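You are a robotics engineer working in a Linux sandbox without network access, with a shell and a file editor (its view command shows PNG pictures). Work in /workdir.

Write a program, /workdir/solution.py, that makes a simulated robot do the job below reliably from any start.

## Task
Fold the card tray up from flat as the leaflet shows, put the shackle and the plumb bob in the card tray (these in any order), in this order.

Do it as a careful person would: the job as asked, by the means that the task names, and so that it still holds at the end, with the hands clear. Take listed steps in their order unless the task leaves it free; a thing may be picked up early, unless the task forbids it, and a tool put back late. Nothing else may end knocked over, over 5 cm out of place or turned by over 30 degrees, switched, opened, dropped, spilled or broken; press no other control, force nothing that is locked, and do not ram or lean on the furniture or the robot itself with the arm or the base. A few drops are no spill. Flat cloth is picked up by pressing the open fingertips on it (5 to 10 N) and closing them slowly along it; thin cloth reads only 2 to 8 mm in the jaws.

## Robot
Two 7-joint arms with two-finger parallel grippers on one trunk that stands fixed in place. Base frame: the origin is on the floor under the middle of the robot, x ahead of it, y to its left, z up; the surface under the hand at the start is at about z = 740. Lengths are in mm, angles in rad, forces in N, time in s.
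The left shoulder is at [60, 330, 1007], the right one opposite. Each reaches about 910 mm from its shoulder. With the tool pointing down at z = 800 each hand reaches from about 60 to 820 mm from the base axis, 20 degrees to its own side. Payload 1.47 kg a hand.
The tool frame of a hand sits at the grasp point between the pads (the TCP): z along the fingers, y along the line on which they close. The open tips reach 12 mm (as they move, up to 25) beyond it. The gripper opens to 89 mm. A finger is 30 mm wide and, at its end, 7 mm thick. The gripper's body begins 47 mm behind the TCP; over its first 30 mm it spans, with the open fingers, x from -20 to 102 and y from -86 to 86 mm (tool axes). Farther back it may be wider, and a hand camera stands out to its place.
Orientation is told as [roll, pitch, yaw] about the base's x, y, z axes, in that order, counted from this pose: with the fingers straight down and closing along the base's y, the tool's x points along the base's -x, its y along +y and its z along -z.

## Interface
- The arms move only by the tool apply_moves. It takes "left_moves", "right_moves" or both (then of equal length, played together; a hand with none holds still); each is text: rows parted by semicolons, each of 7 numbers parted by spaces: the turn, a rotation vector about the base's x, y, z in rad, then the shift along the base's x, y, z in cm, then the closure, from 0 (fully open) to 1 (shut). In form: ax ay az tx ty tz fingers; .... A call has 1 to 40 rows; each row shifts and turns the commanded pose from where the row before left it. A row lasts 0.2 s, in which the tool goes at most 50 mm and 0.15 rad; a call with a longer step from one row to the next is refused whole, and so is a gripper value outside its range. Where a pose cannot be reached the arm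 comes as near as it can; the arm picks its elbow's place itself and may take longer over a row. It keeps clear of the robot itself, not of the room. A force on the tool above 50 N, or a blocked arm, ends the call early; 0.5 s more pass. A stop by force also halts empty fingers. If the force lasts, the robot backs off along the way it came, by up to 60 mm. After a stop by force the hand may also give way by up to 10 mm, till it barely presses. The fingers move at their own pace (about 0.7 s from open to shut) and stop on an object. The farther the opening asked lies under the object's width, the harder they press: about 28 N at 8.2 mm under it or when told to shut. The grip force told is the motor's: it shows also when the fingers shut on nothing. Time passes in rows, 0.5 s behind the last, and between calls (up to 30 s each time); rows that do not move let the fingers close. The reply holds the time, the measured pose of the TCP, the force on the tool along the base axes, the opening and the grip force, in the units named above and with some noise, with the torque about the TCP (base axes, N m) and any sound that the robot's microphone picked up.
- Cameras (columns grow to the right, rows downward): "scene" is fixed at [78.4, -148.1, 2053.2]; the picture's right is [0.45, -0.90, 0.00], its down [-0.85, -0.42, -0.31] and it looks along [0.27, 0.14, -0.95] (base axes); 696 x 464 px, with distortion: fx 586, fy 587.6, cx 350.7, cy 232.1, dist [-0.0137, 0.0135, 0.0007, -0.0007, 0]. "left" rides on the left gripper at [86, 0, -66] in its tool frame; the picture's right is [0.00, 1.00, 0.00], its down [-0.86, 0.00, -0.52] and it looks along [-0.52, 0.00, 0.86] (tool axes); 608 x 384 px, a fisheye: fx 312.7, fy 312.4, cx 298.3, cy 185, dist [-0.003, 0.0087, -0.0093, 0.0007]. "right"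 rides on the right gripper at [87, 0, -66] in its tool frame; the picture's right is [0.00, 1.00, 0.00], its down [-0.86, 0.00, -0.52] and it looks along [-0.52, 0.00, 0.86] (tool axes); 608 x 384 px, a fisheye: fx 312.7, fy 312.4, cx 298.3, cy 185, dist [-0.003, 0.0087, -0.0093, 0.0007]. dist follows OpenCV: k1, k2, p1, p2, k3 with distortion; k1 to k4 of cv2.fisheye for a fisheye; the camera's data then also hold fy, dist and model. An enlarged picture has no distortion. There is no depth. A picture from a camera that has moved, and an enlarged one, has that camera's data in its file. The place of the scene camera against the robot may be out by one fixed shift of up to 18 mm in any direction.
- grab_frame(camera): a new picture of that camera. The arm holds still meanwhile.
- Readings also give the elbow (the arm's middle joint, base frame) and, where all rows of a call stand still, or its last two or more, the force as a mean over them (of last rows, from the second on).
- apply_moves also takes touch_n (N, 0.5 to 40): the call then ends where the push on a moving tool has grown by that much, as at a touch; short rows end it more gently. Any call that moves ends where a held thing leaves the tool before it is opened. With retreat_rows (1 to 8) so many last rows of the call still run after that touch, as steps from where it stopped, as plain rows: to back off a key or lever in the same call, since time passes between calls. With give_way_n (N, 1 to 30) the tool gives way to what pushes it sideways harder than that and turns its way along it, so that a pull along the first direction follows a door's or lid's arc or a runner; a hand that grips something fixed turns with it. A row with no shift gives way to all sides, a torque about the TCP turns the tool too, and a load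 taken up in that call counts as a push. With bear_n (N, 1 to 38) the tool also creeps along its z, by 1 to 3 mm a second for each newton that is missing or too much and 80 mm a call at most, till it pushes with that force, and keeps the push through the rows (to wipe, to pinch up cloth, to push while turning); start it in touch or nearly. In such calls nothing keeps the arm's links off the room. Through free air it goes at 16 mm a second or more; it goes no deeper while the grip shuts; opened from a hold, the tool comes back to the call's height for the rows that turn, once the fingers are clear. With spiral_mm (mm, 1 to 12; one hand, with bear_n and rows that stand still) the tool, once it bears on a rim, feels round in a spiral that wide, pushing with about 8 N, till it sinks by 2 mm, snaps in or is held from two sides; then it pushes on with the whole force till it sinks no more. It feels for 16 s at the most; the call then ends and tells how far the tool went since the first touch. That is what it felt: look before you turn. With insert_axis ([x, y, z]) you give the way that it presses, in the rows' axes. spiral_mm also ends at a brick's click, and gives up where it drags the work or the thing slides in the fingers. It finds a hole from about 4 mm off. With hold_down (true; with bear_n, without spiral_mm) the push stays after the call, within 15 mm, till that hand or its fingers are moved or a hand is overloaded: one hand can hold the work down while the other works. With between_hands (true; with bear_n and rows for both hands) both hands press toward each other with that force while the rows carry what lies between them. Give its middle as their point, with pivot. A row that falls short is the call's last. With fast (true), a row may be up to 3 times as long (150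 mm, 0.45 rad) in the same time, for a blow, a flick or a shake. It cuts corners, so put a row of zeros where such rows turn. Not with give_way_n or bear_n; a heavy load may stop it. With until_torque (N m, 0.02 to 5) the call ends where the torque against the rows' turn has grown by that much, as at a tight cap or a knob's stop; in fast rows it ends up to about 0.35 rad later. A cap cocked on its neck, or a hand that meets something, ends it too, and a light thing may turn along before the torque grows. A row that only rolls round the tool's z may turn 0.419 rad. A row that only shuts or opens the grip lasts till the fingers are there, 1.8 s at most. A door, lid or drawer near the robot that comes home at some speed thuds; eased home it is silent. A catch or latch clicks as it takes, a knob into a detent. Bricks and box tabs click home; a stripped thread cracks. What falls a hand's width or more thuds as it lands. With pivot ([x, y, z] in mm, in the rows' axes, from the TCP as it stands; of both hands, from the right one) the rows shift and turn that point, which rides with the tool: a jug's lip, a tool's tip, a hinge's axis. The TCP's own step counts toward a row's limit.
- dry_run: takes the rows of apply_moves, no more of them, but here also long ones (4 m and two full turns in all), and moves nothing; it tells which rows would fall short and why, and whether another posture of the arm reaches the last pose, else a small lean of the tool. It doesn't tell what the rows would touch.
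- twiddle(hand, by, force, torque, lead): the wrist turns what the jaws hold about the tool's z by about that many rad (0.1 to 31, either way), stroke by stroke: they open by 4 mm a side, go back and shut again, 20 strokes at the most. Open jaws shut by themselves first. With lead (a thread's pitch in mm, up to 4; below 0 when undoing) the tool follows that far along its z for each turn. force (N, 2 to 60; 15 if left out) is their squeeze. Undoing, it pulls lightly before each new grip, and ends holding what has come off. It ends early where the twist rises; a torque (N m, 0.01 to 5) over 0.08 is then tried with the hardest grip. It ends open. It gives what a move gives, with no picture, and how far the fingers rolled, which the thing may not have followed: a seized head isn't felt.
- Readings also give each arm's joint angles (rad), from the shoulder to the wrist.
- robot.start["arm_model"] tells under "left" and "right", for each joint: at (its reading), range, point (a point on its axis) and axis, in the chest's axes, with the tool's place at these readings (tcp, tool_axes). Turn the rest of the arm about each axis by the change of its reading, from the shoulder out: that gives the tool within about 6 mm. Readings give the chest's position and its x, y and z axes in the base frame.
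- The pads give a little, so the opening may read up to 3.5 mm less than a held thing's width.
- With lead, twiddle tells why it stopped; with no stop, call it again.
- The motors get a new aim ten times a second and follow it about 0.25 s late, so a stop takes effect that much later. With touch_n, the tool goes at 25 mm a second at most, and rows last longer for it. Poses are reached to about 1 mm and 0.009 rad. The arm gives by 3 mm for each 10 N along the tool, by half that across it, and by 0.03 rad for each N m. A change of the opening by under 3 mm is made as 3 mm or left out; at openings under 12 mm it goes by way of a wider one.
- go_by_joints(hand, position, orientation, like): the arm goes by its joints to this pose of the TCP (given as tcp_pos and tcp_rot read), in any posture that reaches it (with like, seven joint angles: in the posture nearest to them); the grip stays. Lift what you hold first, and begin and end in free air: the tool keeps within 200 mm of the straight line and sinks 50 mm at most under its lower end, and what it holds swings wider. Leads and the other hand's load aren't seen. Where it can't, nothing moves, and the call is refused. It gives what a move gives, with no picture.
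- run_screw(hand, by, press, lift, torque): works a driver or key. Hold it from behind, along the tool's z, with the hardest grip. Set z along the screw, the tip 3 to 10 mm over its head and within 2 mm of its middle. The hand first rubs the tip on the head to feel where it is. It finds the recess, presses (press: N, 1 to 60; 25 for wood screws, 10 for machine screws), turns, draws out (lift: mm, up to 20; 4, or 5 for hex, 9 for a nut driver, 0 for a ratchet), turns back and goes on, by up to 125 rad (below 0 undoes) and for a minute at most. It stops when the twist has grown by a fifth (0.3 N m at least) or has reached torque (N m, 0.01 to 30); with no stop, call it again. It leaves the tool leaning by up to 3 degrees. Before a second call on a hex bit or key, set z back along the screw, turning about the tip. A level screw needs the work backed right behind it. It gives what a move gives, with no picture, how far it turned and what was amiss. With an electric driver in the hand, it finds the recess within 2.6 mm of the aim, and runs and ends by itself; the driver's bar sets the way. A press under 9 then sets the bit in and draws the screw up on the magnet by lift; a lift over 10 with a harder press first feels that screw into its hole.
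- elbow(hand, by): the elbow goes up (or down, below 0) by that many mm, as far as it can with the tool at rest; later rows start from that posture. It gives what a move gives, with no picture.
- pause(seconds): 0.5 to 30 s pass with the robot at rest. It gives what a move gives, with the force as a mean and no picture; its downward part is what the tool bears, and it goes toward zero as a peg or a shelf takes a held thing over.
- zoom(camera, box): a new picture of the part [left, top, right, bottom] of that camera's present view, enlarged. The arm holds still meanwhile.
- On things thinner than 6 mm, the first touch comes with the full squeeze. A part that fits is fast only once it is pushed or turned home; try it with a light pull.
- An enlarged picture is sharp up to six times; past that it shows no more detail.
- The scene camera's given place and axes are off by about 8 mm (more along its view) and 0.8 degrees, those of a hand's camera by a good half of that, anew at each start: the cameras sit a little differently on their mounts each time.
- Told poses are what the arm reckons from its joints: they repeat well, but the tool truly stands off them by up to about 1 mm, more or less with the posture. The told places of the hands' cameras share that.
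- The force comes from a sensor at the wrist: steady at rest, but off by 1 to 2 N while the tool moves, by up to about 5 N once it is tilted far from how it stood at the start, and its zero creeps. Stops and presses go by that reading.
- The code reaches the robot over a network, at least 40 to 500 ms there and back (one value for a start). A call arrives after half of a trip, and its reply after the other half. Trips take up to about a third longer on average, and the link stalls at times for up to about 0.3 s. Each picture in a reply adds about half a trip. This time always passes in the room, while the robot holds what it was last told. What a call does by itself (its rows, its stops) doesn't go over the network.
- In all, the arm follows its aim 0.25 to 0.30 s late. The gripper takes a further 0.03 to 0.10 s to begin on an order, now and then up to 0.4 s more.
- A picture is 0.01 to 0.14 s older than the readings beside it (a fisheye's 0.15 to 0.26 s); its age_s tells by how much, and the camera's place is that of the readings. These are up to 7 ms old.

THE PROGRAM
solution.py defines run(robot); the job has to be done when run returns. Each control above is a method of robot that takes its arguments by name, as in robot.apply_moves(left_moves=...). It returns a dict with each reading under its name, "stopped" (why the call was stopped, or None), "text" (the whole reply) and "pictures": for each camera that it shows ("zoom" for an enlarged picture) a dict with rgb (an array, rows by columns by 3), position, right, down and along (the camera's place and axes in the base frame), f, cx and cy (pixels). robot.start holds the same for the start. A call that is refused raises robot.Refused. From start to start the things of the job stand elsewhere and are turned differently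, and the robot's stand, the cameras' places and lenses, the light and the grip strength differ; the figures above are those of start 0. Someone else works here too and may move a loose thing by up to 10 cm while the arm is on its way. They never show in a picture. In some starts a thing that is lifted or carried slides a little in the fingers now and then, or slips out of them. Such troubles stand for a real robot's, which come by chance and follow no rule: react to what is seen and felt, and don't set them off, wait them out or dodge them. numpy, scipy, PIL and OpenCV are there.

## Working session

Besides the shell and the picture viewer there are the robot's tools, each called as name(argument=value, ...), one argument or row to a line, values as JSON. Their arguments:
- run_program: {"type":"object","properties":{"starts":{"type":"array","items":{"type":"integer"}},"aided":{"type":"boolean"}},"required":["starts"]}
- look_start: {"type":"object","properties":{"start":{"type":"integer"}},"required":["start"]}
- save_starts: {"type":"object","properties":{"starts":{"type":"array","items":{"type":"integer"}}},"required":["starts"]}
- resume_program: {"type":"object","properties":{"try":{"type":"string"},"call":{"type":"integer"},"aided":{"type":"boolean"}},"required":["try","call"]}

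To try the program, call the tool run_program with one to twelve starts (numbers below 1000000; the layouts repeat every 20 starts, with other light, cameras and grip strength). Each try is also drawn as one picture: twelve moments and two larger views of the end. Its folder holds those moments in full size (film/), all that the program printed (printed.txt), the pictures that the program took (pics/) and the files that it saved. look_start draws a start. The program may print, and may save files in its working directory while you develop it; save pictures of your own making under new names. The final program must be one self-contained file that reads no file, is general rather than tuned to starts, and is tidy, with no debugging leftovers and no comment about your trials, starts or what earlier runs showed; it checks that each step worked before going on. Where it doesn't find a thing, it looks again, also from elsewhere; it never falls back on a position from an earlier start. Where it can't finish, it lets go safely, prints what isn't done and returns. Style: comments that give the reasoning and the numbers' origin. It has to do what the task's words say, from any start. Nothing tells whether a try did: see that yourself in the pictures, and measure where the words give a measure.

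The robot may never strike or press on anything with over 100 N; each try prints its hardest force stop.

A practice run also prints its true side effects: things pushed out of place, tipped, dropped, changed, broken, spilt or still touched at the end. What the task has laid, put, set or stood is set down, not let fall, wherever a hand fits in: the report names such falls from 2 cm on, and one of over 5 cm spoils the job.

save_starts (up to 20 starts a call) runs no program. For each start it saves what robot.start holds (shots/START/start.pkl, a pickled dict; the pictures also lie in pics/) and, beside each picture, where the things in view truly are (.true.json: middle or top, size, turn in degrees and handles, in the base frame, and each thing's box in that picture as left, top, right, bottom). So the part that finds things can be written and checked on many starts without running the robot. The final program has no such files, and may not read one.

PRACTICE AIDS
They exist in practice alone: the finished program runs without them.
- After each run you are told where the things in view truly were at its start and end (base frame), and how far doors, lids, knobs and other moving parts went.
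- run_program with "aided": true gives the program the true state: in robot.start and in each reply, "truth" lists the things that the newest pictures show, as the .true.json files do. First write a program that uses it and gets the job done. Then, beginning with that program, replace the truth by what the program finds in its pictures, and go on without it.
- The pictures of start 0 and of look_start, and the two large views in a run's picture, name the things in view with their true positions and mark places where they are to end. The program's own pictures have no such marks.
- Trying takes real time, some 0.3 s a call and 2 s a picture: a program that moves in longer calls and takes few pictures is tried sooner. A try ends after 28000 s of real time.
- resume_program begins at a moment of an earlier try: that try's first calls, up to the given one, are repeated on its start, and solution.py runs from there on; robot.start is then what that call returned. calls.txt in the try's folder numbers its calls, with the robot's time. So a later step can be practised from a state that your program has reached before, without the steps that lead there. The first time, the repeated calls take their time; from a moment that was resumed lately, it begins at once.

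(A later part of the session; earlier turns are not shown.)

```bash
cd /workdir; cat > solution.py <<'EOF'
import numpy as np, cv2
def run(robot):
    print(robot.start.get('truth'))
    print([a for a in dir(robot)])
    for box in ([0,130,320,430],[15,200,125,280],[90,175,175,245],[150,165,225,225],[190,155,265,225],[65,300,160,380],[140,260,235,345],[210,210,310,300],[240,280,470,420]):
        r=robot.zoom(camera='scene',box=box)
        print(r['text'][:300], {k:(v if k!='rgb' else v.shape) for k,v in r['pictures']['zoom'].items()})
    r=robot.apply_moves(left_moves="0 0 0 0 0 -2 1; 0 0 0 0 0 -2 1;0 0 0 0 0 0 1;0 0 0 0 0 0 1")
    print(r['text']); print(r.keys(), r['pictures'].keys())
    r=robot.grab_frame(camera='left'); print(r['text']); print(r.keys())
    r=robot.dry_run(left_moves="0 0 0 50 0 0 1"); print(r)
    r=robot.pause(seconds=0.5); print(r)
EOF
```

```text
(no output)
```

run_program(
  starts=[4],
  aided=true,
)

```text
start 4: the program ran to its end; ended at 8 s after 13 calls; force stops 0; side effects: none; picture: runs/002_start4/film.png
truly, at the start (base frame, mm): card tray middle [434.0, 123.0, 741.0], turned 94.0 degrees; shackle middle [490.0, -125.0, 759.0], turned 21.0 degrees; card tray inside top [430.0, 123.0, 743.0], turned 94.0 degrees; plumb bob middle [529.0, -227.0, 761.0], turned 101.0 degrees; goods board middle [509.0, -175.0, 744.0], turned 21.0 degrees; card tray left inner wall middle [446.0, -43.0, 741.0], turned to -0.0 degrees (shut 90.0, open 0.0); card tray right outer wall middle [426.0, 236.0, 741.0], turned to 0.0 degrees (shut 90.0, open 0.0); card tray right wall top middle [424.0, 263.0, 741.0], turned to -0.0 degrees (shut 90.0, open 0.0); card tray right back ear middle [347.0, 227.0, 741.0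], turned to -0.0 degrees (shut 90.0, open 0.0); card tray right inner wall middle [422.0, 290.0, 741.0], turned to -0.0 degrees (shut 90.0, open 0.0); card tray left wall top middle [444.0, -16.0, 741.0], turned to -0.0 degrees (shut 90.0, open 0.0); card tray right front ear middle [505.0, 238.0, 741.0], turned to -0.0 degrees (shut 90.0, open 0.0); card tray back wall middle [354.0, 118.0, 741.0], turned to -0.0 degrees (shut 90.0, open 0.0); leaflet middle [653.0, 266.0, 873.0], turned -85.0 degrees; card tray front wall middle [514.0, 129.0, 741.0], turned to -0.0 degrees (shut 90.0, open 0.0); card tray left outer wall middle [442.0, 11.0, 741.0], turned to 0.0 degrees (shut 90.0, open 0.0)
truly, at the end (base frame, mm): card tray middle [434.0, 123.0, 741.0], turned 94.0 degrees; shackle middle [490.0, -125.0, 759.0], turned 21.0 degrees; card tray inside top [430.0, 123.0, 743.0], turned 94.0 degrees; plumb bob middle [529.0, -227.0, 761.0], turned 101.0 degrees; goods board middle [509.0, -175.0, 744.0], turned 21.0 degrees; card tray right outer wall middle [426.0, 236.0, 741.0], turned to 0.0 degrees (shut 90.0, open 0.0); card tray right wall top middle [424.0, 263.0, 741.0], turned to -0.0 degrees (shut 90.0, open 0.0); card tray right back ear middle [347.0, 227.0, 741.0], turned to -0.0 degrees (shut 90.0, open 0.0); card tray right inner wall middle [422.0, 290.0, 741.0], turned to -0.0 degrees (shut 90.0, open 0.0); card tray right front ear middle [505.0, 238.0, 741.0], turned to -0.0 degrees (shut 90.0, open 0.0); card tray back wall middle [354.0, 118.0, 741.0], turned to -0.0 degrees (shut 90.0, open 0.0); card tray left inner wall middle [446.0, -43.0, 741.0], turned to -0.0 degrees (shut 90.0, open 0.0); leaflet middle [653.0, 266.0, 873.0], turned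 -85.0 degrees; card tray front wall middle [514.0, 129.0, 741.0], turned to -0.0 degrees (shut 90.0, open 0.0); card tray left wall top middle [444.0, -16.0, 741.0], turned to -0.0 degrees (shut 90.0, open 0.0); card tray left outer wall middle [442.0, 11.0, 741.0], turned to 0.0 degrees (shut 90.0, open 0.0)
truly, parts that move: card tray left inner wall turns from 90 (shut) to 0 (open) degrees: -0 at the start, -0 to -0 on the way, -0 at the end; card tray right outer wall turns from 90 (shut) to 0 (open) degrees: 0 at the start, 0 to 0 on the way, 0 at the end; card tray right wall top turns from 90 (shut) to 0 (open) degrees: -0 at the start, -0 to -0 on the way, -0 at the end; card tray right back ear turns from 90 (shut) to 0 (open) degrees: -0 at the start, -0 to -0 on the way, -0 at the end; card tray right inner wall turns from 90 (shut) to 0 (open) degrees: -0 at the start, -0 to -0 on the way, -0 at the end; card tray left wall top turns from 90 (shut) to 0 (open) degrees: -0 at the start, -0 to -0 on the way, -0 at the end; card tray right front ear turns from 90 (shut) to 0 (open) degrees: -0 at the start, -0 to -0 on the way, -0 at the end; card tray back wall turns from 90 (shut) to 0 (open) degrees: -0 at the start, -0 to -0 on the way, -0 at the end
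0, 123.0, 743.0], 'size': [132.0, 86.0], 'yaw': 94.0}, {'name': 'plumb bob', 'centre': [529.0, -227.0, 761.0], 'size': [76.0, 28.0, 24.0], 'yaw': 101.0, 'tilt': 0, 'foot_top_z': [749.0, 773.0]}, {'name': 'goods board', 'centre': [509.0, -175.0, 744.0], 'size': [120.0, 220.0, 9.0], 'yaw': 21.0, 'tilt': 0, 'foot_top_z': [740.0, 749.0]}, {'name': 'card tray right outer wall', 'centre': [426.0, 236.0, 741.0], 'moves': 'turns', 'axis': [1.0, 0.07, 0.0], 'pivot': [428.0, 212.0, 741.0], 'now': 0.0, 'shut_open': [90.0, 0.0]}, {'name': 'card tray right wall top', 'centre': [424.0, 263.0, 741.0], 'moves': 'turns', 'axis': [1.0, 0.07, 0.0], 'pivot': [424.0, 259.0, 741.0], 'now': -0.0, 'shut_open': [90.0, 0.0]}, {'name': 'card tray right back ear', 'centre': [347.0, 227.0, 741.0], 'handles': [[350.0, 247.0, 741.0]], 'moves': 'turns', 'axis': [1.0, 0.07, 0.0], 'pivot': [347.0, 202.0, 741.0], 'now': -0.0, 'shut_open': [90.0, 0.0]}, {'name': 'card tray right inner wall', 'centre': [422.0, 290.0, 741.0], 'handles': [[421.0, 305.0, 741.0]], 'moves': 'turns', 'axis': [1.0, 0.07, 0.0], 'pivot': [424.0, 266.0, 741.0], 'now': -0.0, 'shut_open': [90.0, 0.0]}, {'name': 'card tray right front ear', 'centre': [505.0, 238.0, 741.0], 'handles': [[500.0, 258.0, 741.0]], 'moves': 'turns', 'axis': [1.0, 0.07, 0.0], 'pivot': [509.0, 214.0, 741.0], 'now': -0.0, 'shut_open': [90.0, 0.0]}, {'name': 'card tray back wall', 'centre': [354.0, 118.0, 741.0], 'moves': 'turns', 'axis': [-0.07, 1.0, 0.0], 'pivot': [378.0, 119.0, 741.0], 'now': -0.0, 'shut_open': [90.0, 0.0]}, {'name': 'card tray left inner wall', 'centre': [446.0, -43.0, 741.0], 'handles': [[447.0, -58.0, 741.0]], 'moves': 'turns', 'axis': [-1.0, -0.07, 0.0], 'pivot': [444.0, -19.0, 741.0], 'now': -0.0, 'shut_open': [90.0, 0.0]}, {'name': 'leaflet',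 'centre': [653.0, 266.0, 873.0], 'size': [420.0, 193.0, 265.0], 'yaw': -85.0, 'tilt': 0, 'foot_top_z': [740.0, 1005.0]}, {'name': 'card tray front wall', 'centre': [514.0, 129.0, 741.0], 'moves': 'turns', 'axis': [0.07, -1.0, 0.0], 'pivot': [490.0, 127.0, 741.0], 'now': -0.0, 'shut_open': [90.0, 0.0]}, {'name': 'card tray left wall top', 'centre': [444.0, -16.0, 741.0], 'moves': 'turns', 'axis': [-1.0, -0.07, 0.0], 'pivot': [444.0, -12.0, 741.0], 'now': -0.0, 'shut_open': [90.0, 0.0]}, {'name': 'card tray left outer wall', 'centre': [442.0, 11.0, 741.0], 'moves': 'turns', 'axis': [-1.0, -0.07, 0.0], 'pivot': [440.0, 35.0, 741.0], 'now': 0.0, 'shut_open': [90.0, 0.0]}], 'pictures': {}}
```

```bash
cd /workdir; ls -R runs | head -60; cat runs/002_start4/calls.txt; cut -c1-400 runs/002_start4/printed.txt | sed -n '2,12p;110,175p'
```

```text
runs:
002_start4

runs/002_start4:
calls.txt
film
film.png
pics
printed.txt
solution.py

runs/002_start4/film:
00_0s.png
01_0s.png
02_0s.png
03_6s.png
04_6s.png
05_6s.png
06_6s.png
07_6s.png
08_6s.png
09_8s.png
10_8s.png
11_8s.png

runs/002_start4/pics:
000_left.json
000_left.png
000_right.json
000_right.png
000_scene.json
000_scene.png
001_zoom.json
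001_zoom.png
002_zoom.json
002_zoom.png
003_zoom.json
003_zoom.png
004_zoom.json
004_zoom.png
005_zoom.json
005_zoom.png
006_zoom.json
006_zoom.png
007_zoom.json
007_zoom.png
008_zoom.json
008_zoom.png
009_zoom.json
009_zoom.png
012_left.json
012_left.png
1 0.2 s zoom
2 0.7 s zoom
3 1.1 s zoom
4 1.6 s zoom
5 2.0 s zoom
6 2.5 s zoom
7 3.0 s zoom
8 3.4 s zoom
9 3.9 s zoom
10 5.7 s apply_moves
11 6.2 s grab_frame
12 6.6 s dry_run
13 7.9 s pause
['Refused', '__class__', '__delattr__', '__dict__', '__dir__', '__doc__', '__eq__', '__firstlineno__', '__format__', '__ge__', '__getattr__', '__getattribute__', '__getstate__', '__gt__', '__hash__', '__init__', '__init_subclass__', '__le__', '__lt__', '__module__', '__ne__', '__new__', '__reduce__', '__reduce_ex__', '__repr__', '__setattr__', '__sizeof__', '__static_attributes__', '__str__', '__s
1.53 times; it has an f, cx and cy of its own {'position': array([  53.4,  816.1, 1059.2]), 'right': array([-0.8682, -0.4962,  0.    ]), 'down': array([-0.1127,  0.1973, -0.9738]), 'along': array([ 0.4832, -0.8455, -0.2272]), 'f': 924.3, 'cx': 539.8, 'cy': 156.7, 'age_s': 0.057, 'rgb': (460, 696, 3)}
5.75 times; it has an f, cx and cy of its own {'position': array([  53.4,  816.1, 1059.2]), 'right': array([-0.8682, -0.4962,  0.    ]), 'down': array([-0.1127,  0.1973, -0.9738]), 'along': array([ 0.4832, -0.8455, -0.2272]), 'f': 3466.6, 'cx': 1964.9, 'cy': 185.2, 'age_s': 0.062, 'rgb': (460, 696, 3)}
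6.58 times; it has an f, cx and cy of its own {'position': array([  53.4,  816.1, 1059.2]), 'right': array([-0.8682, -0.4962,  0.    ]), 'down': array([-0.1127,  0.1973, -0.9738]), 'along': array([ 0.4832, -0.8455, -0.2272]), 'f': 3963.0, 'cx': 1784.0, 'cy': 375.2, 'age_s': 0.067, 'rgb': (460, 696, 3)}
7.67 times; it has an f, cx and cy of its own {'position': array([  53.4,  816.1, 1059.2]), 'right': array([-0.8682, -0.4962,  0.    ]), 'down': array([-0.1127,  0.1973, -0.9738]), 'along': array([ 0.4832, -0.8455, -0.2272]), 'f': 4625.2, 'cx': 1601.0, 'cy': 514.2, 'age_s': 0.108, 'rgb': (460, 696, 3)}
6.58 times; it has an f, cx and cy of its own {'position': array([  53.4,  816.1, 1059.2]), 'right': array([-0.8682, -0.4962,  0.    ]), 'down': array([-0.1127,  0.1973, -0.9738]), 'along': array([ 0.4832, -0.8455, -0.2272]), 'f': 3963.0, 'cx': 1158.3, 'cy': 506.3, 'age_s': 0.103, 'rgb': (460, 696, 3)}
5.75 times; it has an f, cx and cy of its own {'position': array([  53.4,  816.1, 1059.2]), 'right': array([-0.8682, -0.4962,  0.    ]), 'down': array([-0.1127,  0.1973, -0.9738]), 'along': array([ 0.4832, -0.8455, -0.2272]), 'f': 3466.6, 'cx': 1719.5, 'cy': -389.7, 'age_s': 0.061, 'rgb': (460, 696, 3)}
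5.42 times; it has an f, cx and cy of its own {'position': array([  53.4,  816.1, 1059.2]), 'right': array([-0.8682, -0.4962,  0.    ]), 'down': array([-0.1127,  0.1973, -0.9738]), 'along': array([ 0.4832, -0.8455, -0.2272]), 'f': 3265.4, 'cx': 1232.6, 'cy': -150.6, 'age_s': 0.056, 'rgb': (460, 696, 3)}
5.12 times; it has an f, cx and cy of its own {'position': array([  53.4,  816.1, 1059.2]), 'right': array([-0.8682, -0.4962,  0.    ]), 'down': array([-0.1127,  0.1973, -0.9738]), 'along': array([ 0.4832, -0.8455, -0.2272]), 'f': 3086.3, 'cx': 812.4, 'cy': 112.8, 'age_s': 0.051, 'rgb': (460, 696, 3)}
3.02 times; it has an f, cx and cy of its own {'position': array([  53.4,  816.1, 1059.2]), 'right': array([-0.8682, -0.4962,  0.    ]), 'down': array([-0.1127,  0.1973, -0.9738]), 'along': array([ 0.4832, -0.8455, -0.2272]), 'f': 1821.1, 'cx': 334.6, 'cy': -125.8, 'age_s': 0.045, 'rgb': (460, 696, 3)}
t: 5.7
```

```bash
cd /workdir; python3 -c "
import cv2, numpy as np
ims=[cv2.imread(f'runs/002_start4/pics/00{i}_zoom.png') for i in range(2,10)]
cv2.imwrite('v/a.png',np.vstack([np.hstack(ims[i:i+2]) for i in (0,2,4,6)]))
"; cut -c1-600 runs/002_start4/printed.txt | sed -n '12,60p'
```

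```text
t: 5.7
left_tcp_pos: [405.1, 224.5, 1022.8]
left_tcp_rot: [0.002, 0.0, 0.002]
left_force: [0.0, 0.1, 0.2]
left_mean force: [0.11, -0.04, -0.03]
left_ft_torque: [-0.02, 0.0, 0.0]
left_finger_gap: 0.0
left_grip_force: 23.5
left_joint angles: [0.806, -0.442, -0.426, 2.265, -0.187, 1.288, -2.67]
left_elbow: [19.0, 404.1, 1292.1]
right_tcp_pos: [466.9, -244.5, 983.3]
right_tcp_rot: [0.0, 0.0, 0.0]
right_force: [0.0, 0.1, 0.0]
right_mean force: [-0.01, 0.11, 0.02]
right_ft_torque: [-0.01, -0.01, 0.01]
right_finger_gap: 88.8
right_grip_force: 0.0
right_joint angles: [0.649, -0.208, -0.412, 2.196, -0.091, 1.138, -2.861]
right_elbow: [62.0, -355.1, 1303.9]
left joints allow a turn about the tool's z of: [1.396, -6.283]
chest position: [0.1, 0.0, 1006.8]
chest axes: [[1.0, 0.0, 0.0], [0.0, 1.0, 0.0], [0.0, 0.0, 1.0]]
dict_keys(['stopped', 'text', 't', 'left_tcp_pos', 'left_tcp_rot', 'left_force', 'left_mean force', 'left_ft_torque', 'left_finger_gap', 'left_grip_force', 'left_joint angles', 'left_elbow', 'right_tcp_pos', 'right_tcp_rot', 'right_force', 'right_mean force', 'right_ft_torque', 'right_finger_gap', 'right_grip_force', 'right_joint angles', 'right_elbow', "left joints allow a turn about the tool's z of", 'chest position', 'chest axes', 'truth', 'pictures']) dict_keys([])
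taken
dict_keys(['stopped', 'text', 'taken', 'truth', 'pictures'])
{'stopped': None, 'text': 'left hand would fall short: row 1 (row 1: the arm is stretched; short by 184.0 mm and 0.0 rad; no clear posture reaches the last pose from here)', 'left hand would fall short': 'row 1 (row 1: the arm is stretched; short by 184.0 mm and 0.0 rad; no clear posture reaches the last pose from here)', 'truth': [{'name': 'card tray', 'centre': [434.0, 123.0, 741.0], 'size': [176.0, 113.0, 3.0], 'yaw': 94.0, 'tilt': 0, 'foot_top_z': [740.0, 743.0]}, {'name': 'shackle', 'centre': [490.0, -125.0, 759.0], 'size': [59.0, 74.0, 25.0], 'yaw': 21.0, 'tilt': 1, 'foot_top_z': [745.0,
{'stopped': None, 'text': 't: 7.9\nleft_tcp_pos: [405.0, 224.5, 1022.9]\nleft_tcp_rot: [0.002, 0.0, 0.0]\nleft_force: [0.0, 0.1, 0.2]\nleft_mean force: [0.01, 0.06, 0.26]\nleft_ft_torque: [-0.01, 0.0, 0.01]\nleft_finger_gap: 0.0\nleft_grip_force: 22.4\nleft_joint angles: [0.808, -0.442, -0.426, 2.265, -0.187, 1.288, -2.67]\nleft_elbow: [19.0, 404.1, 1292.1]\nright_tcp_pos: [466.9, -244.5, 983.3]\nright_tcp_rot: [0.0, 0.0, 0.0]\nright_force: [0.0, 0.1, 0.0]\nright_mean force: [-0.02, 0.09, 0.04]\nright_ft_torque: [-0.01, -0.02, 0.01]\nright_finger_gap: 88.8\nright_grip_force: 0.0\nright_joint a
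```

View /workdir/v/a.png

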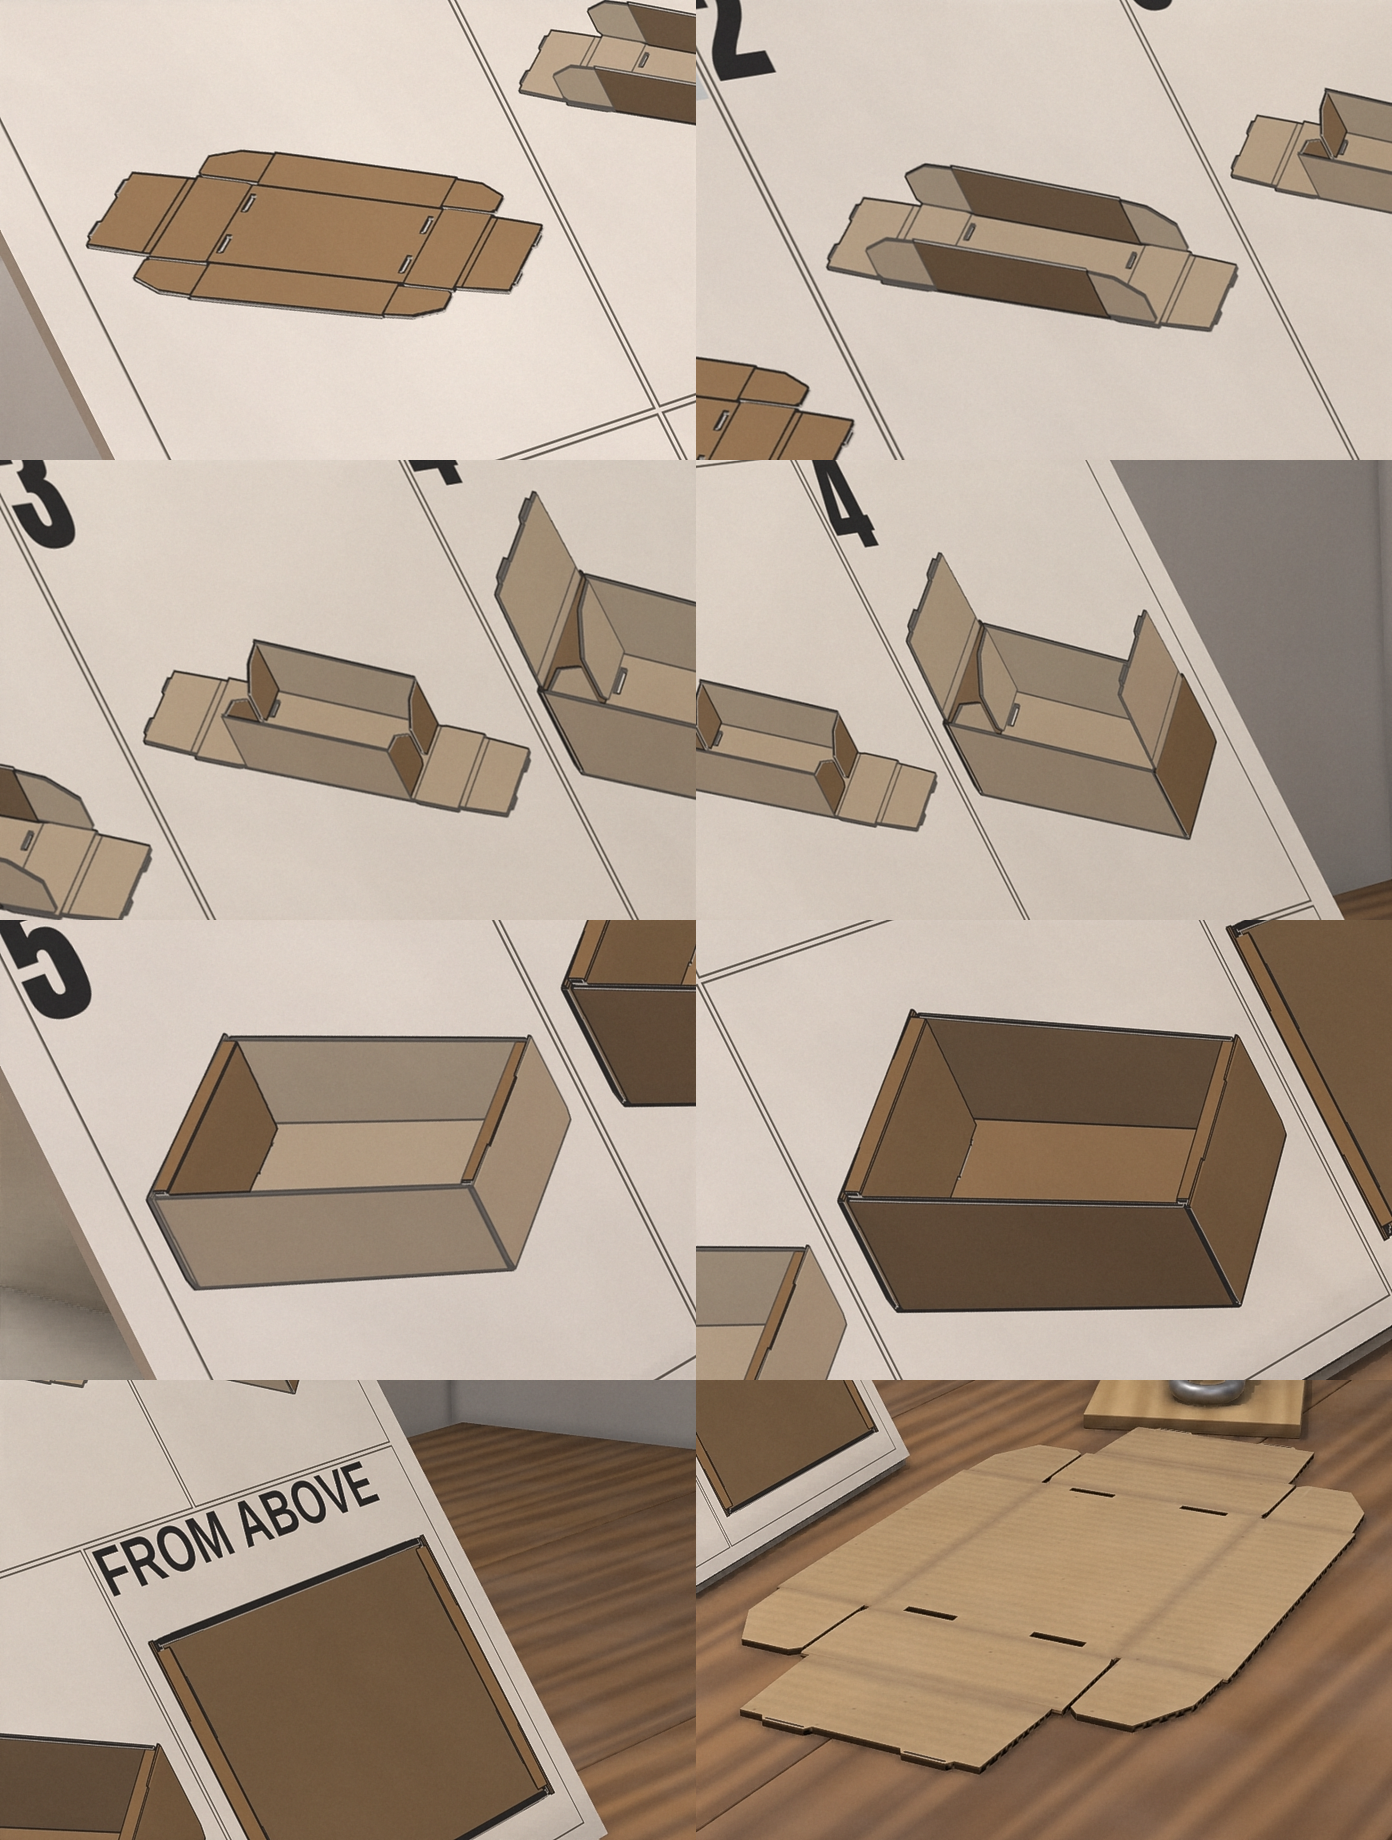

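```bash
cd /workdir; mkdir -p dev; cat > dev/lib0.py <<'EOF'
import numpy as np, cv2, time
from scipy.spatial.transform import Rotation as Rot
R0=np.diag([-1.,1.,-1.])
D=np.pi/180
np.set_printoptions(precision=1,suppress=True,linewidth=200)
def rz(a): return Rot.from_rotvec([0,0,a]).as_matrix()
def rv(v): return Rot.from_rotvec(v).as_matrix()
def A(*a): return np.array(a,float)
class Bot:
    def __init__(s,robot):
        s.r=robot; s.last=robot.start; s.truth={}; s.n=0
        s.note(robot.start)
        s.cmd={h:s.pose(h) for h in('left','right')}
        s.grip={h:(0. if s.last[h+'_finger_gap']>85 else 1. if s.last[h+'_finger_gap']<3 else 1-s.last[h+'_finger_gap']/88.8) for h in('left','right')}
    def note(s,r):
        if 'left_tcp_pos' in r: s.last=r
        for t in r.get('truth') or []: s.truth[t['name']]=t
        return r
    def pose(s,h):
        return np.array(s.last[h+'_tcp_pos'],float), Rot.from_euler('xyz',s.last[h+'_tcp_rot']).as_matrix()@R0
    def force(s,h): return np.array(s.last.get(h+'_mean force',s.last[h+'_force']))
    def go(s,left=None,right=None,step=40,turn=0.13,still=0,**kw):
        """left/right: list of (p,R,grip) waypoints"""
        plan={h:(w if isinstance(w,list) else [w]) for h,w in(('left',left),('right',right)) if w is not None}
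        n=max(len(w) for w in plan.values())
        rows={h:[] for h in plan}; cur={h:s.cmd[h] for h in plan}
        for i in range(n):
            seg={}
            for h,w in plan.items():
                p,R,g=w[min(i,len(w)-1)]
                p=cur[h][0] if p is None else np.array(p,float); R=cur[h][1] if R is None else R
                if g is not None: s.grip[h]=g
                seg[h]=(Rot.from_matrix(R@cur[h][1].T).as_rotvec(),p-cur[h][0]); cur[h]=(p,R)
            k=max(1,max(int(np.ceil(max(np.linalg.norm(a)/turn,np.linalg.norm(d)/step))) for a,d in seg.values()))
            for h,(a,d) in seg.items(): rows[h]+=[np.r_[a/k,d/k/10,s.grip[h]]]*k
        for h in plan: rows[h]+=[np.r_[np.zeros(6),s.grip[h]]]*still
        N=len(rows[h])
        for i in range(0,N,40):
            args={h+'_moves':';'.join(' '.join('%.5f'%x for x in r) for r in rows[h][i:i+40]) for h in plan}
            r=s.note(s.r.apply_moves(**args,**kw)); s.n+=1
            if r['stopped']: break
        for h in plan:
            s.cmd[h]=s.pose(h) if (r['stopped'] or kw.get('bear_n') or kw.get('give_way_n')) else cur[h]
        if r['stopped']: print('   stopped:',r['stopped'])
        return r
    def show(s,tag=''):
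        o=[]
        for h in('left','right'):
            p,R=s.pose(h); o.append('%s p%s e%s F%s g%.1f'%(h[0],p,p-s.cmd[h][0],s.force(h),s.last[h+'_finger_gap']))
        print(tag,'t=%.0f'%s.last['t'],' | '.join(o))
    def angles(s):
        T=s.truth; g=lambda n:'%4.0f'%T['card tray '+n]['now'] if 'card tray '+n in T else '   ?'
        c=T['card tray']
        return 'tray %s %.0f tilt%s F%s B%s'%(c['centre'],c['yaw'],c['tilt'],g('front wall'),g('back wall'))+''.join(' |%s ef%s eb%s o%s t%s i%s'%(e[0].upper(),g(e+' front ear'),g(e+' back ear'),g(e+' outer wall'),g(e+' wall top'),g(e+' inner wall')) for e in('left','right'))
    def pic(s,c='scene'):
        s.n+=1; return s.note(s.r.grab_frame(camera=c))['pictures'][c]
    def zoom(s,box,c='scene'):
        s.n+=1; return s.note(s.r.zoom(camera=c,box=[int(b) for b in box]))['pictures']['zoom']
    def pause(s,t=0.5):
        s.n+=1; return s.note(s.r.pause(seconds=t))
    def tray(s):
        c=s.truth['card tray']; return A(c['centre'][0],c['centre'][1],740.), rz(c['yaw']*D)
def tool(yaw,lean_dir=None,lean=0):
    """tool pointing down with yaw; body leans toward lean_dir (unit xy) by lean"""
    R=rz(yaw)@R0
    if lean: R=rv(np.cross([0,0,1.],np.r_[lean_dir[:2],0])*lean)@R
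    return R
EOF
cat > dev/e1.py <<'EOF'
def run(robot):
    b=Bot(robot)
    c,T=b.tray()
    Rl=tool(0)
    # tip offsets on the bare table / card
    for g in (0.,0.5,1.):
        b.go(left=(A(420,330,790),Rl,g),still=4); b.show('above')
        b.go(left=(A(420,330,740),Rl,g),step=3,touch_n=3); b.show('touch table g=%.1f'%g)
        b.pause(); b.show(' rest')
        b.go(left=(b.cmd['left'][0]+A(0,0,-1),None,g),still=3); b.show(' -1')
        b.go(left=(b.cmd['left'][0]+A(0,0,-1),None,g),still=3); b.show(' -1')
        b.go(left=(b.cmd['left'][0]+A(0,0,-1),None,g),still=3); b.show(' -1')
        b.zoom([150,300,400,460])
        b.go(left=(A(420,330,790),Rl,g),still=1); b.show('above')
    b.go(left=(A(434,150,790),Rl,1),still=1)
    b.go(left=(A(434,150,740),Rl,1),step=3,touch_n=3); b.show('touch card')
    b.pause(); b.show(' rest')
    b.zoom([300,250,400,380]); b.zoom([240,80,480,380]); b.pic('left')
    b.go(left=(A(434,150,850),Rl,1),still=1)
    b.go(left=(A(480,123,950),tool(0,A(1,0),25*D),0),still=2); b.pic('left')
EOF
cat > mk <<'EOF'
#!/bin/bash
cd /workdir; cat "$@" > solution.py; python3 -m py_compile solution.py
EOF
chmod +x mk; ./mk dev/lib0.py dev/e1.py
```

```text
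(no output)
```

run_program(
  starts=[4],
  aided=true,
)

```text
start 4: the program ran to its end; ended at 54 s after 33 calls; force stops 0; side effects: none; picture: runs/003_start4/film.png
truly, at the start (base frame, mm): card tray middle [434.0, 123.0, 741.0], turned 94.0 degrees; shackle middle [490.0, -125.0, 759.0], turned 21.0 degrees; card tray inside top [430.0, 123.0, 743.0], turned 94.0 degrees; plumb bob middle [529.0, -227.0, 761.0], turned 101.0 degrees; goods board middle [509.0, -175.0, 744.0], turned 21.0 degrees; card tray left inner wall middle [446.0, -43.0, 741.0], turned to -0.0 degrees (shut 90.0, open 0.0); card tray right outer wall middle [426.0, 236.0, 741.0], turned to 0.0 degrees (shut 90.0, open 0.0); card tray right wall top middle [424.0, 263.0, 741.0], turned to -0.0 degrees (shut 90.0, open 0.0); card tray right back ear middle [347.0, 227.0, 741.0], turned to -0.0 degrees (shut 90.0, open 0.0); card tray right inner wall middle [422.0, 290.0, 741.0], turned to -0.0 degrees (shut 90.0, open 0.0); card tray left wall top middle [444.0, -16.0, 741.0], turned to -0.0 degrees (shut 90.0, open 0.0); card tray right front ear middle [505.0, 238.0, 741.0], turned to -0.0 degrees (shut 90.0, open 0.0); card tray back wall middle [354.0, 118.0, 741.0], turned to -0.0 degrees (shut 90.0, open 0.0); leaflet middle [653.0, 266.0, 873.0], turned -85.0 degrees; card tray front wall middle [514.0, 129.0, 741.0], turned to -0.0 degrees (shut 90.0, open 0.0); card tray left outer wall middle [442.0, 11.0, 741.0], turned to 0.0 degrees (shut 90.0, open 0.0)
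truly, at the end (base frame, mm): card tray middle [434.0, 123.0, 741.0], turned 94.0 degrees; shackle middle [490.0, -125.0, 759.0], turned 21.0 degrees; card tray inside top [430.0, 123.0, 743.0], turned 94.0 degrees; plumb bob middle [529.0, -227.0, 761.0], turned 101.0 degrees; card tray front wall middle [515.0, 129.0, 742.0], turned to 0.0 degrees (shut 90.0, open 0.0); card tray left front ear middle [521.0, 20.0, 742.0], turned to 0.0 degrees (shut 90.0, open 0.0); card tray right front ear middle [505.0, 238.0, 742.0], turned to 0.0 degrees (shut 90.0, open 0.0); card tray left outer wall middle [442.0, 11.0, 742.0], turned to 0.0 degrees (shut 90.0, open 0.0); card tray right outer wall middle [426.0, 236.0, 742.0], turned to 0.0 degrees (shut 90.0, open 0.0); card tray back wall middle [354.0, 118.0, 742.0], turned to 0.0 degrees (shut 90.0, open 0.0); goods board middle [509.0, -175.0, 744.0], turned 21.0 degrees; leaflet middle [653.0, 266.0, 873.0], turned -85.0 degrees; card tray left wall top middle [444.0, -16.0, 742.0], turned to -0.0 degrees (shut 90.0, open 0.0); card tray right wall top middle [424.0, 263.0, 742.0], turned to -0.0 degrees (shut 90.0, open 0.0); card tray left back ear middle [363.0, 9.0, 742.0], turned to 0.0 degrees (shut 90.0, open 0.0); card tray right back ear middle [347.0, 227.0, 742.0], turned to 0.0 degrees (shut 90.0, open 0.0)
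truly, parts that move: card tray left inner wall turns from 90 (shut) to 0 (open) degrees: -0 at the start, -0 to -0 on the way, -0 at the end; card tray right outer wall turns from 90 (shut) to 0 (open) degrees: 0 at the start, 0 to 0 on the way, 0 at the end; card tray right wall top turns from 90 (shut) to 0 (open) degrees: -0 at the start, -0 to -0 on the way, -0 at the end; card tray right back ear turns from 90 (shut) to 0 (open) degrees: -0 at the start, -0 to -0 on the way, 0 at the end; card tray right inner wall turns from 90 (shut) to 0 (open) degrees: -0 at the start, -0 to -0 on the way, 0 at the end; card tray left wall top turns from 90 (shut) to 0 (open) degrees: -0 at the start, -0 to -0 on the way, -0 at the end; card tray right front ear turns from 90 (shut) to 0 (open) degrees: -0 at the start, -0 to -0 on the way, 0 at the end; card tray back wall turns from 90 (shut) to 0 (open) degrees: -0 at the start, -0 to -0 on the way, 0 at the end
 the tool got
touch table g=0.5 t=21 l p[420.6 330.3 766.8] e[0. 0. 0.] F[0.  0.  0.7] g44.0 | r p[ 467.  -244.3  983.3] e[-0.1  0.   0. ] F[-0.3  0.1 -0.1] g88.8
 rest t=22 l p[420.6 330.3 766.8] e[0. 0. 0.] F[ 0.1 -0.2  0.4] g44.0 | r p[ 467.  -244.3  983.3] e[-0.1  0.   0. ] F[-0.3  0.1 -0.1] g88.8
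 -1 t=24 l p[420.6 330.4 766.6] e[0.  0.1 0.8] F[-0.9  0.3  2.9] g44.0 | r p[ 467.  -244.3  983.4] e[-0.1  0.   0.1] F[-0.3  0.1 -0.1] g88.8
 -1 t=25 l p[420.2 329.9 766.4] e[-0.4 -0.4  1.6] F[-1.9 -0.2  5.2] g44.4 | r p[ 466.9 -244.3  983.4] e[-0.2  0.   0.1] F[-0.3  0.1 -0.1] g88.8
 -1 t=27 l p[420.2 330.  766.4] e[-0.4 -0.3  2.6] F[-1.4 -0.4  5.7] g44.4 | r p[ 467.  -244.3  983.4] e[-0.1  0.   0.1] F[-0.3  0.1 -0.1] g88.8
above t=29 l p[419.3 329.9 790.4] e[-0.7 -0.1  0.4] F[0.2 0.  0.1] g44.0 | r p[ 467.1 -244.2  983.4] e[0.  0.1 0.1] F[-0.6  0.2  0. ] g88.8
above t=31 l p[419.4 329.9 790.3] e[-0.6 -0.1  0.3] F[0.1 0.  0.1] g0.0 | r p[ 467.  -244.3  983.3] e[-0.1  0.   0. ] F[-0.7  0.2  0. ] g88.8
   stopped: stopped in row 11 (left hand): the force on the tool changed by as much as was asked; the commanded pose now lies on the row's line, as far along as the tool got
touch table g=1.0 t=34 l p[419.2 330.2 764.7] e[0. 0. 0.] F[-0.3  0.   1. ] g0.0 | r p[ 467.  -244.3  983.3] e[-0.1  0.   0. ] F[-0.7  0.3 -0.3] g88.8
 rest t=35 l p[419.2 330.2 764.7] e[0. 0. 0.] F[0.  0.  0.5] g0.0 | r p[ 467.  -244.3  983.3] e[-0.1  0.   0. ] F[-0.6  0.2 -0.3] g88.8
 -1 t=37 l p[419.2 330.2 764.6] e[0.  0.  0.9] F[-1.2  0.3  3.3] g0.0 | r p[ 467.  -244.3  983.4] e[-0.1  0.   0.1] F[-0.6  0.2 -0.3] g88.8
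 -1 t=39 l p[419.2 330.2 764.6] e[0.  0.  1.9] F[-2.5  0.7  6.6] g0.0 | r p[ 466.9 -244.4  983.4] e[-0.2 -0.1  0.1] F[-0.6  0.2 -0.3] g88.8
 -1 t=40 l p[419.1 330.1 764.6] e[-0.1 -0.1  2.9] F[-3.7  1.1  9.8] g0.0 | r p[ 466.9 -244.4  983.4] e[-0.2 -0.1  0.1] F[-0.6  0.2 -0.2] g88.8
above t=42 l p[420.1 329.4 790. ] e[ 0.1 -0.6  0. ] F[-0.2  0.   0.1] g0.0 | r p[ 467.1 -244.3  983.3] e[0. 0. 0.] F[-0.3  0.  -0.4] g88.8
   stopped: stopped in row 10 (left hand): the force on the tool changed by as much as was asked; the commanded pose now lies on the row's line, as far along as the tool got
touch card t=47 l p[434.3 149.8 767.8] e[0. 0. 0.] F[-0.2 -0.1  0.7] g0.0 | r p[ 467.  -244.3  983.3] e[-0.1  0.   0. ] F[-0.2  0.1 -0.1] g88.8
 rest t=48 l p[434.2 149.8 767.8] e[-0.1  0.   0. ] F[-0.1  0.1  0.7] g0.0 | r p[ 467.  -244.3  983.3] e[-0.1  0.   0. ] F[-0.1  0.1 -0.1] g88.8
```

```bash
cd /workdir; head -12 runs/003_start4/printed.txt | cut -c1-120; ls runs/003_start4/pics | grep png
cat > mont <<'EOF'
#!/usr/bin/env python3
# mont out cols scale files...
import sys, cv2, numpy as np, os
out,cols,sc=sys.argv[1],int(sys.argv[2]),float(sys.argv[3]); ims=[]
for f in sys.argv[4:]:
    im=cv2.imread(f); w=int(696*sc); h=int(464*sc)
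    k=min(w/im.shape[1],h/im.shape[0]); im=cv2.resize(im,None,fx=k,fy=k,interpolation=cv2.INTER_AREA if k<1 else cv2.INTER_CUBIC)[:h,:w]
    c=np.zeros((h,w,3),np.uint8); c[:im.shape[0],:im.shape[1]]=im
    cv2.putText(c,os.path.basename(f)[:-4],(3,14),0,0.45,(0,255,255),1); ims.append(c)
while len(ims)%cols: ims.append(ims[0]*0)
cv2.imwrite('/workdir/v/'+out+'.png',np.vstack([np.hstack(ims[i:i+cols]) for i in range(0,len(ims),cols)]))
EOF
chmod +x mont; ./mont a 2 1 $(ls runs/003_start4/pics/*.png | tail -n 7 | grep -v xxx | sed 2d)
```

```text
above t=4 l p[420.1 330.  790.2] e[0.1 0.  0.2] F[ 0.2 -0.  -0.4] g88.8 | r p[ 467.1 -244.3  983.3] e[0. 0. 0.] F[-0.1  
   stopped: stopped in row 14 (left hand): the force on the tool changed by as much as was asked; the commanded pose now
touch table g=0.0 t=8 l p[420.3 329.5 755.7] e[0. 0. 0.] F[-0.3  0.4  1.1] g88.8 | r p[ 467.  -244.3  983.4] e[-0.1  0. 
 rest t=9 l p[420.2 329.5 755.7] e[-0.1  0.   0. ] F[ 0.2 -0.1  0.8] g88.8 | r p[ 467.1 -244.3  983.3] e[0. 0. 0.] F[-0.
 -1 t=10 l p[420.2 329.4 755.4] e[-0.1 -0.1  0.7] F[-0.6  0.2  2.8] g88.8 | r p[ 467.  -244.3  983.3] e[-0.1  0.   0. ] 
 -1 t=12 l p[420.4 328.6 754.6] e[ 0.1 -0.9  0.9] F[-1.2 -0.6  4.6] g89.2 | r p[ 467.  -244.3  983.4] e[-0.1  0.   0.1] 
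 -1 t=14 l p[420.5 328.6 754.4] e[ 0.2 -0.9  1.7] F[-2.2 -1.4  6.1] g89.2 | r p[ 466.9 -244.4  983.4] e[-0.2 -0.1  0.1] 
above t=16 l p[419.5 329.8 789.9] e[-0.5 -0.2 -0.1] F[ 0.  -0.1 -0.3] g88.8 | r p[ 467.1 -244.2  983.4] e[0.  0.1 0.1] F
above t=18 l p[419.7 329.8 789.9] e[-0.3 -0.2 -0.1] F[-0.  -0.1 -0.1] g44.0 | r p[ 467.1 -244.3  983.3] e[0. 0. 0.] F[-0
   stopped: stopped in row 10 (left hand): the force on the tool changed by as much as was asked; the commanded pose now
touch table g=0.5 t=21 l p[420.6 330.3 766.8] e[0. 0. 0.] F[0.  0.  0.7] g44.0 | r p[ 467.  -244.3  983.3] e[-0.1  0.   
 rest t=22 l p[420.6 330.3 766.8] e[0. 0. 0.] F[ 0.1 -0.2  0.4] g44.0 | r p[ 467.  -244.3  983.3] e[-0.1  0.   0. ] F[-0
000_left.png
000_right.png
000_scene.png
009_zoom.png
019_zoom.png
029_zoom.png
035_zoom.png
036_zoom.png
037_left.png
041_left.png
```

View /workdir/v/a.png

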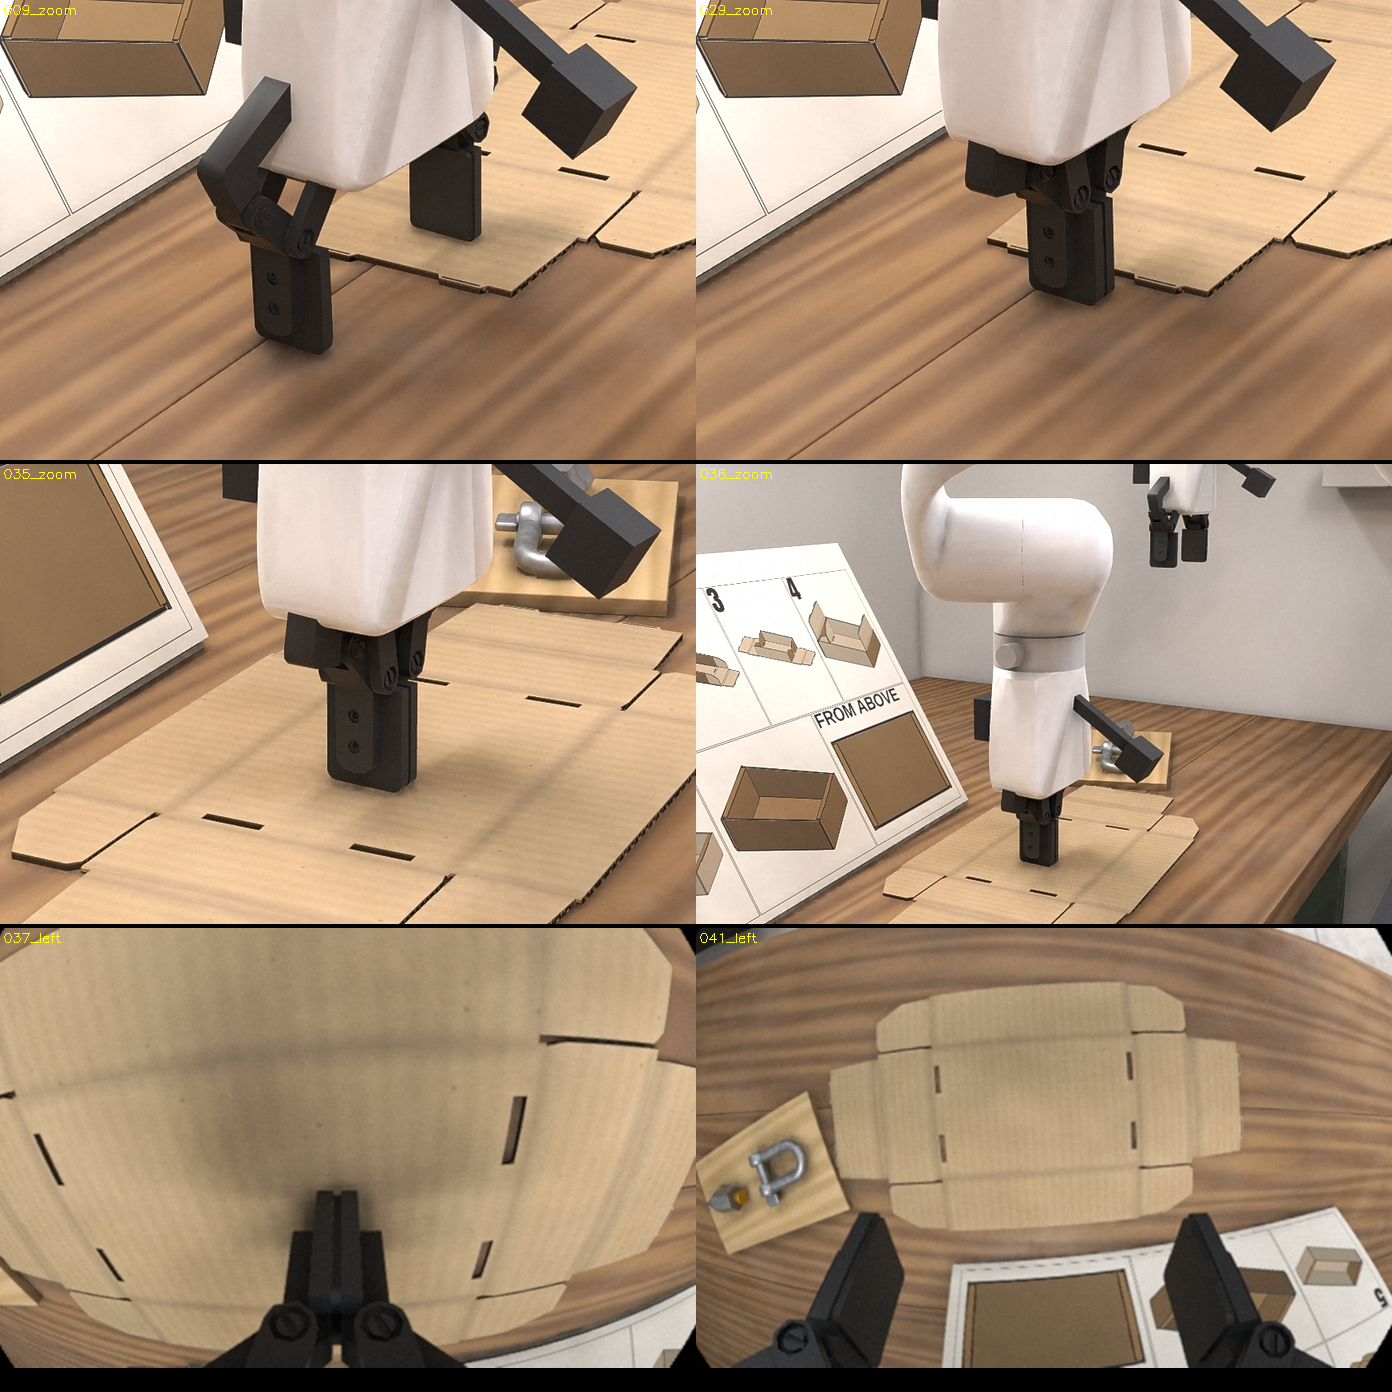

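```bash
cd /workdir; cat >> dev/lib0.py <<'EOF'
TIP=24.8
def at(p,R,off=(0,0,0),g=1.):
    """TCP pose so that the point off (tool axes, from the shut tip's middle) lies at p"""
    return (np.array(p,float)-R@(A(*off)+A(0,0,TIP)),R,g)
EOF
cat > dev/e2.py <<'EOF'
def run(robot):
    b=Bot(robot)
    c,T=b.tray()
    yaw=b.truth['card tray']['yaw']*D-np.pi/2
    T=rz(yaw); W=lambda x,y,z:c+T@A(x,y,z)   # x across (away from robot), y along
    Rl=tool(yaw,T@A(0,1,0),20*D)
    Rr=tool(yaw)
    b.go(left=at(W(0,75,40),Rl),right=at(W(-112,-50,40),Rr,(-15,0,0)),still=2); b.show('above')
    b.go(left=at(W(0,75,0),Rl),step=4,touch_n=3); b.show('touch')
    b.go(left=(b.cmd['left'][0]+A(0,0,-6),None,1),still=2); b.show('press')
    b.go(right=at(W(-112,-50,-5),Rr,(-15,0,0)),step=4,touch_n=3); b.show('table')
    z0=b.cmd['right'][0][2]-TIP-740+0.5
    b.go(right=at(W(-112,-50,z0),Rr,(-15,0,0)))
    b.go(right=at(W(-95,-50,z0),Rr,(-15,0,0)),step=2,touch_n=3); b.show('edge')
    q=T.T@(b.cmd['right'][0]+Rr@A(-15,0,TIP)-c); print('edge at',q)
    r=-56.5-q[0]
    b.zoom([330,230,480,380]); print(b.angles())
    for th,dr in ((0,1.2),(5,1.2),(10,1.2),(20,1.2),(30,1.2),(40,1.2)):
        b.go(right=at(W(-56.5-(r-dr)*np.cos(th*D),-50,z0+(r-dr)*np.sin(th*D)),Rr,(-15,0,0)),step=3,still=2); b.show('th %d'%th); print(b.angles())
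    b.zoom([280,200,500,400])
    b.go(right=(b.cmd['right'][0]+T@A(-20,0,0),None,1),still=2); print('released',b.angles())
    b.pause(5); print('5s',b.angles())
    b.zoom([280,200,500,400])
EOF
./mk dev/lib0.py dev/e2.py
```

```text
(no output)
```

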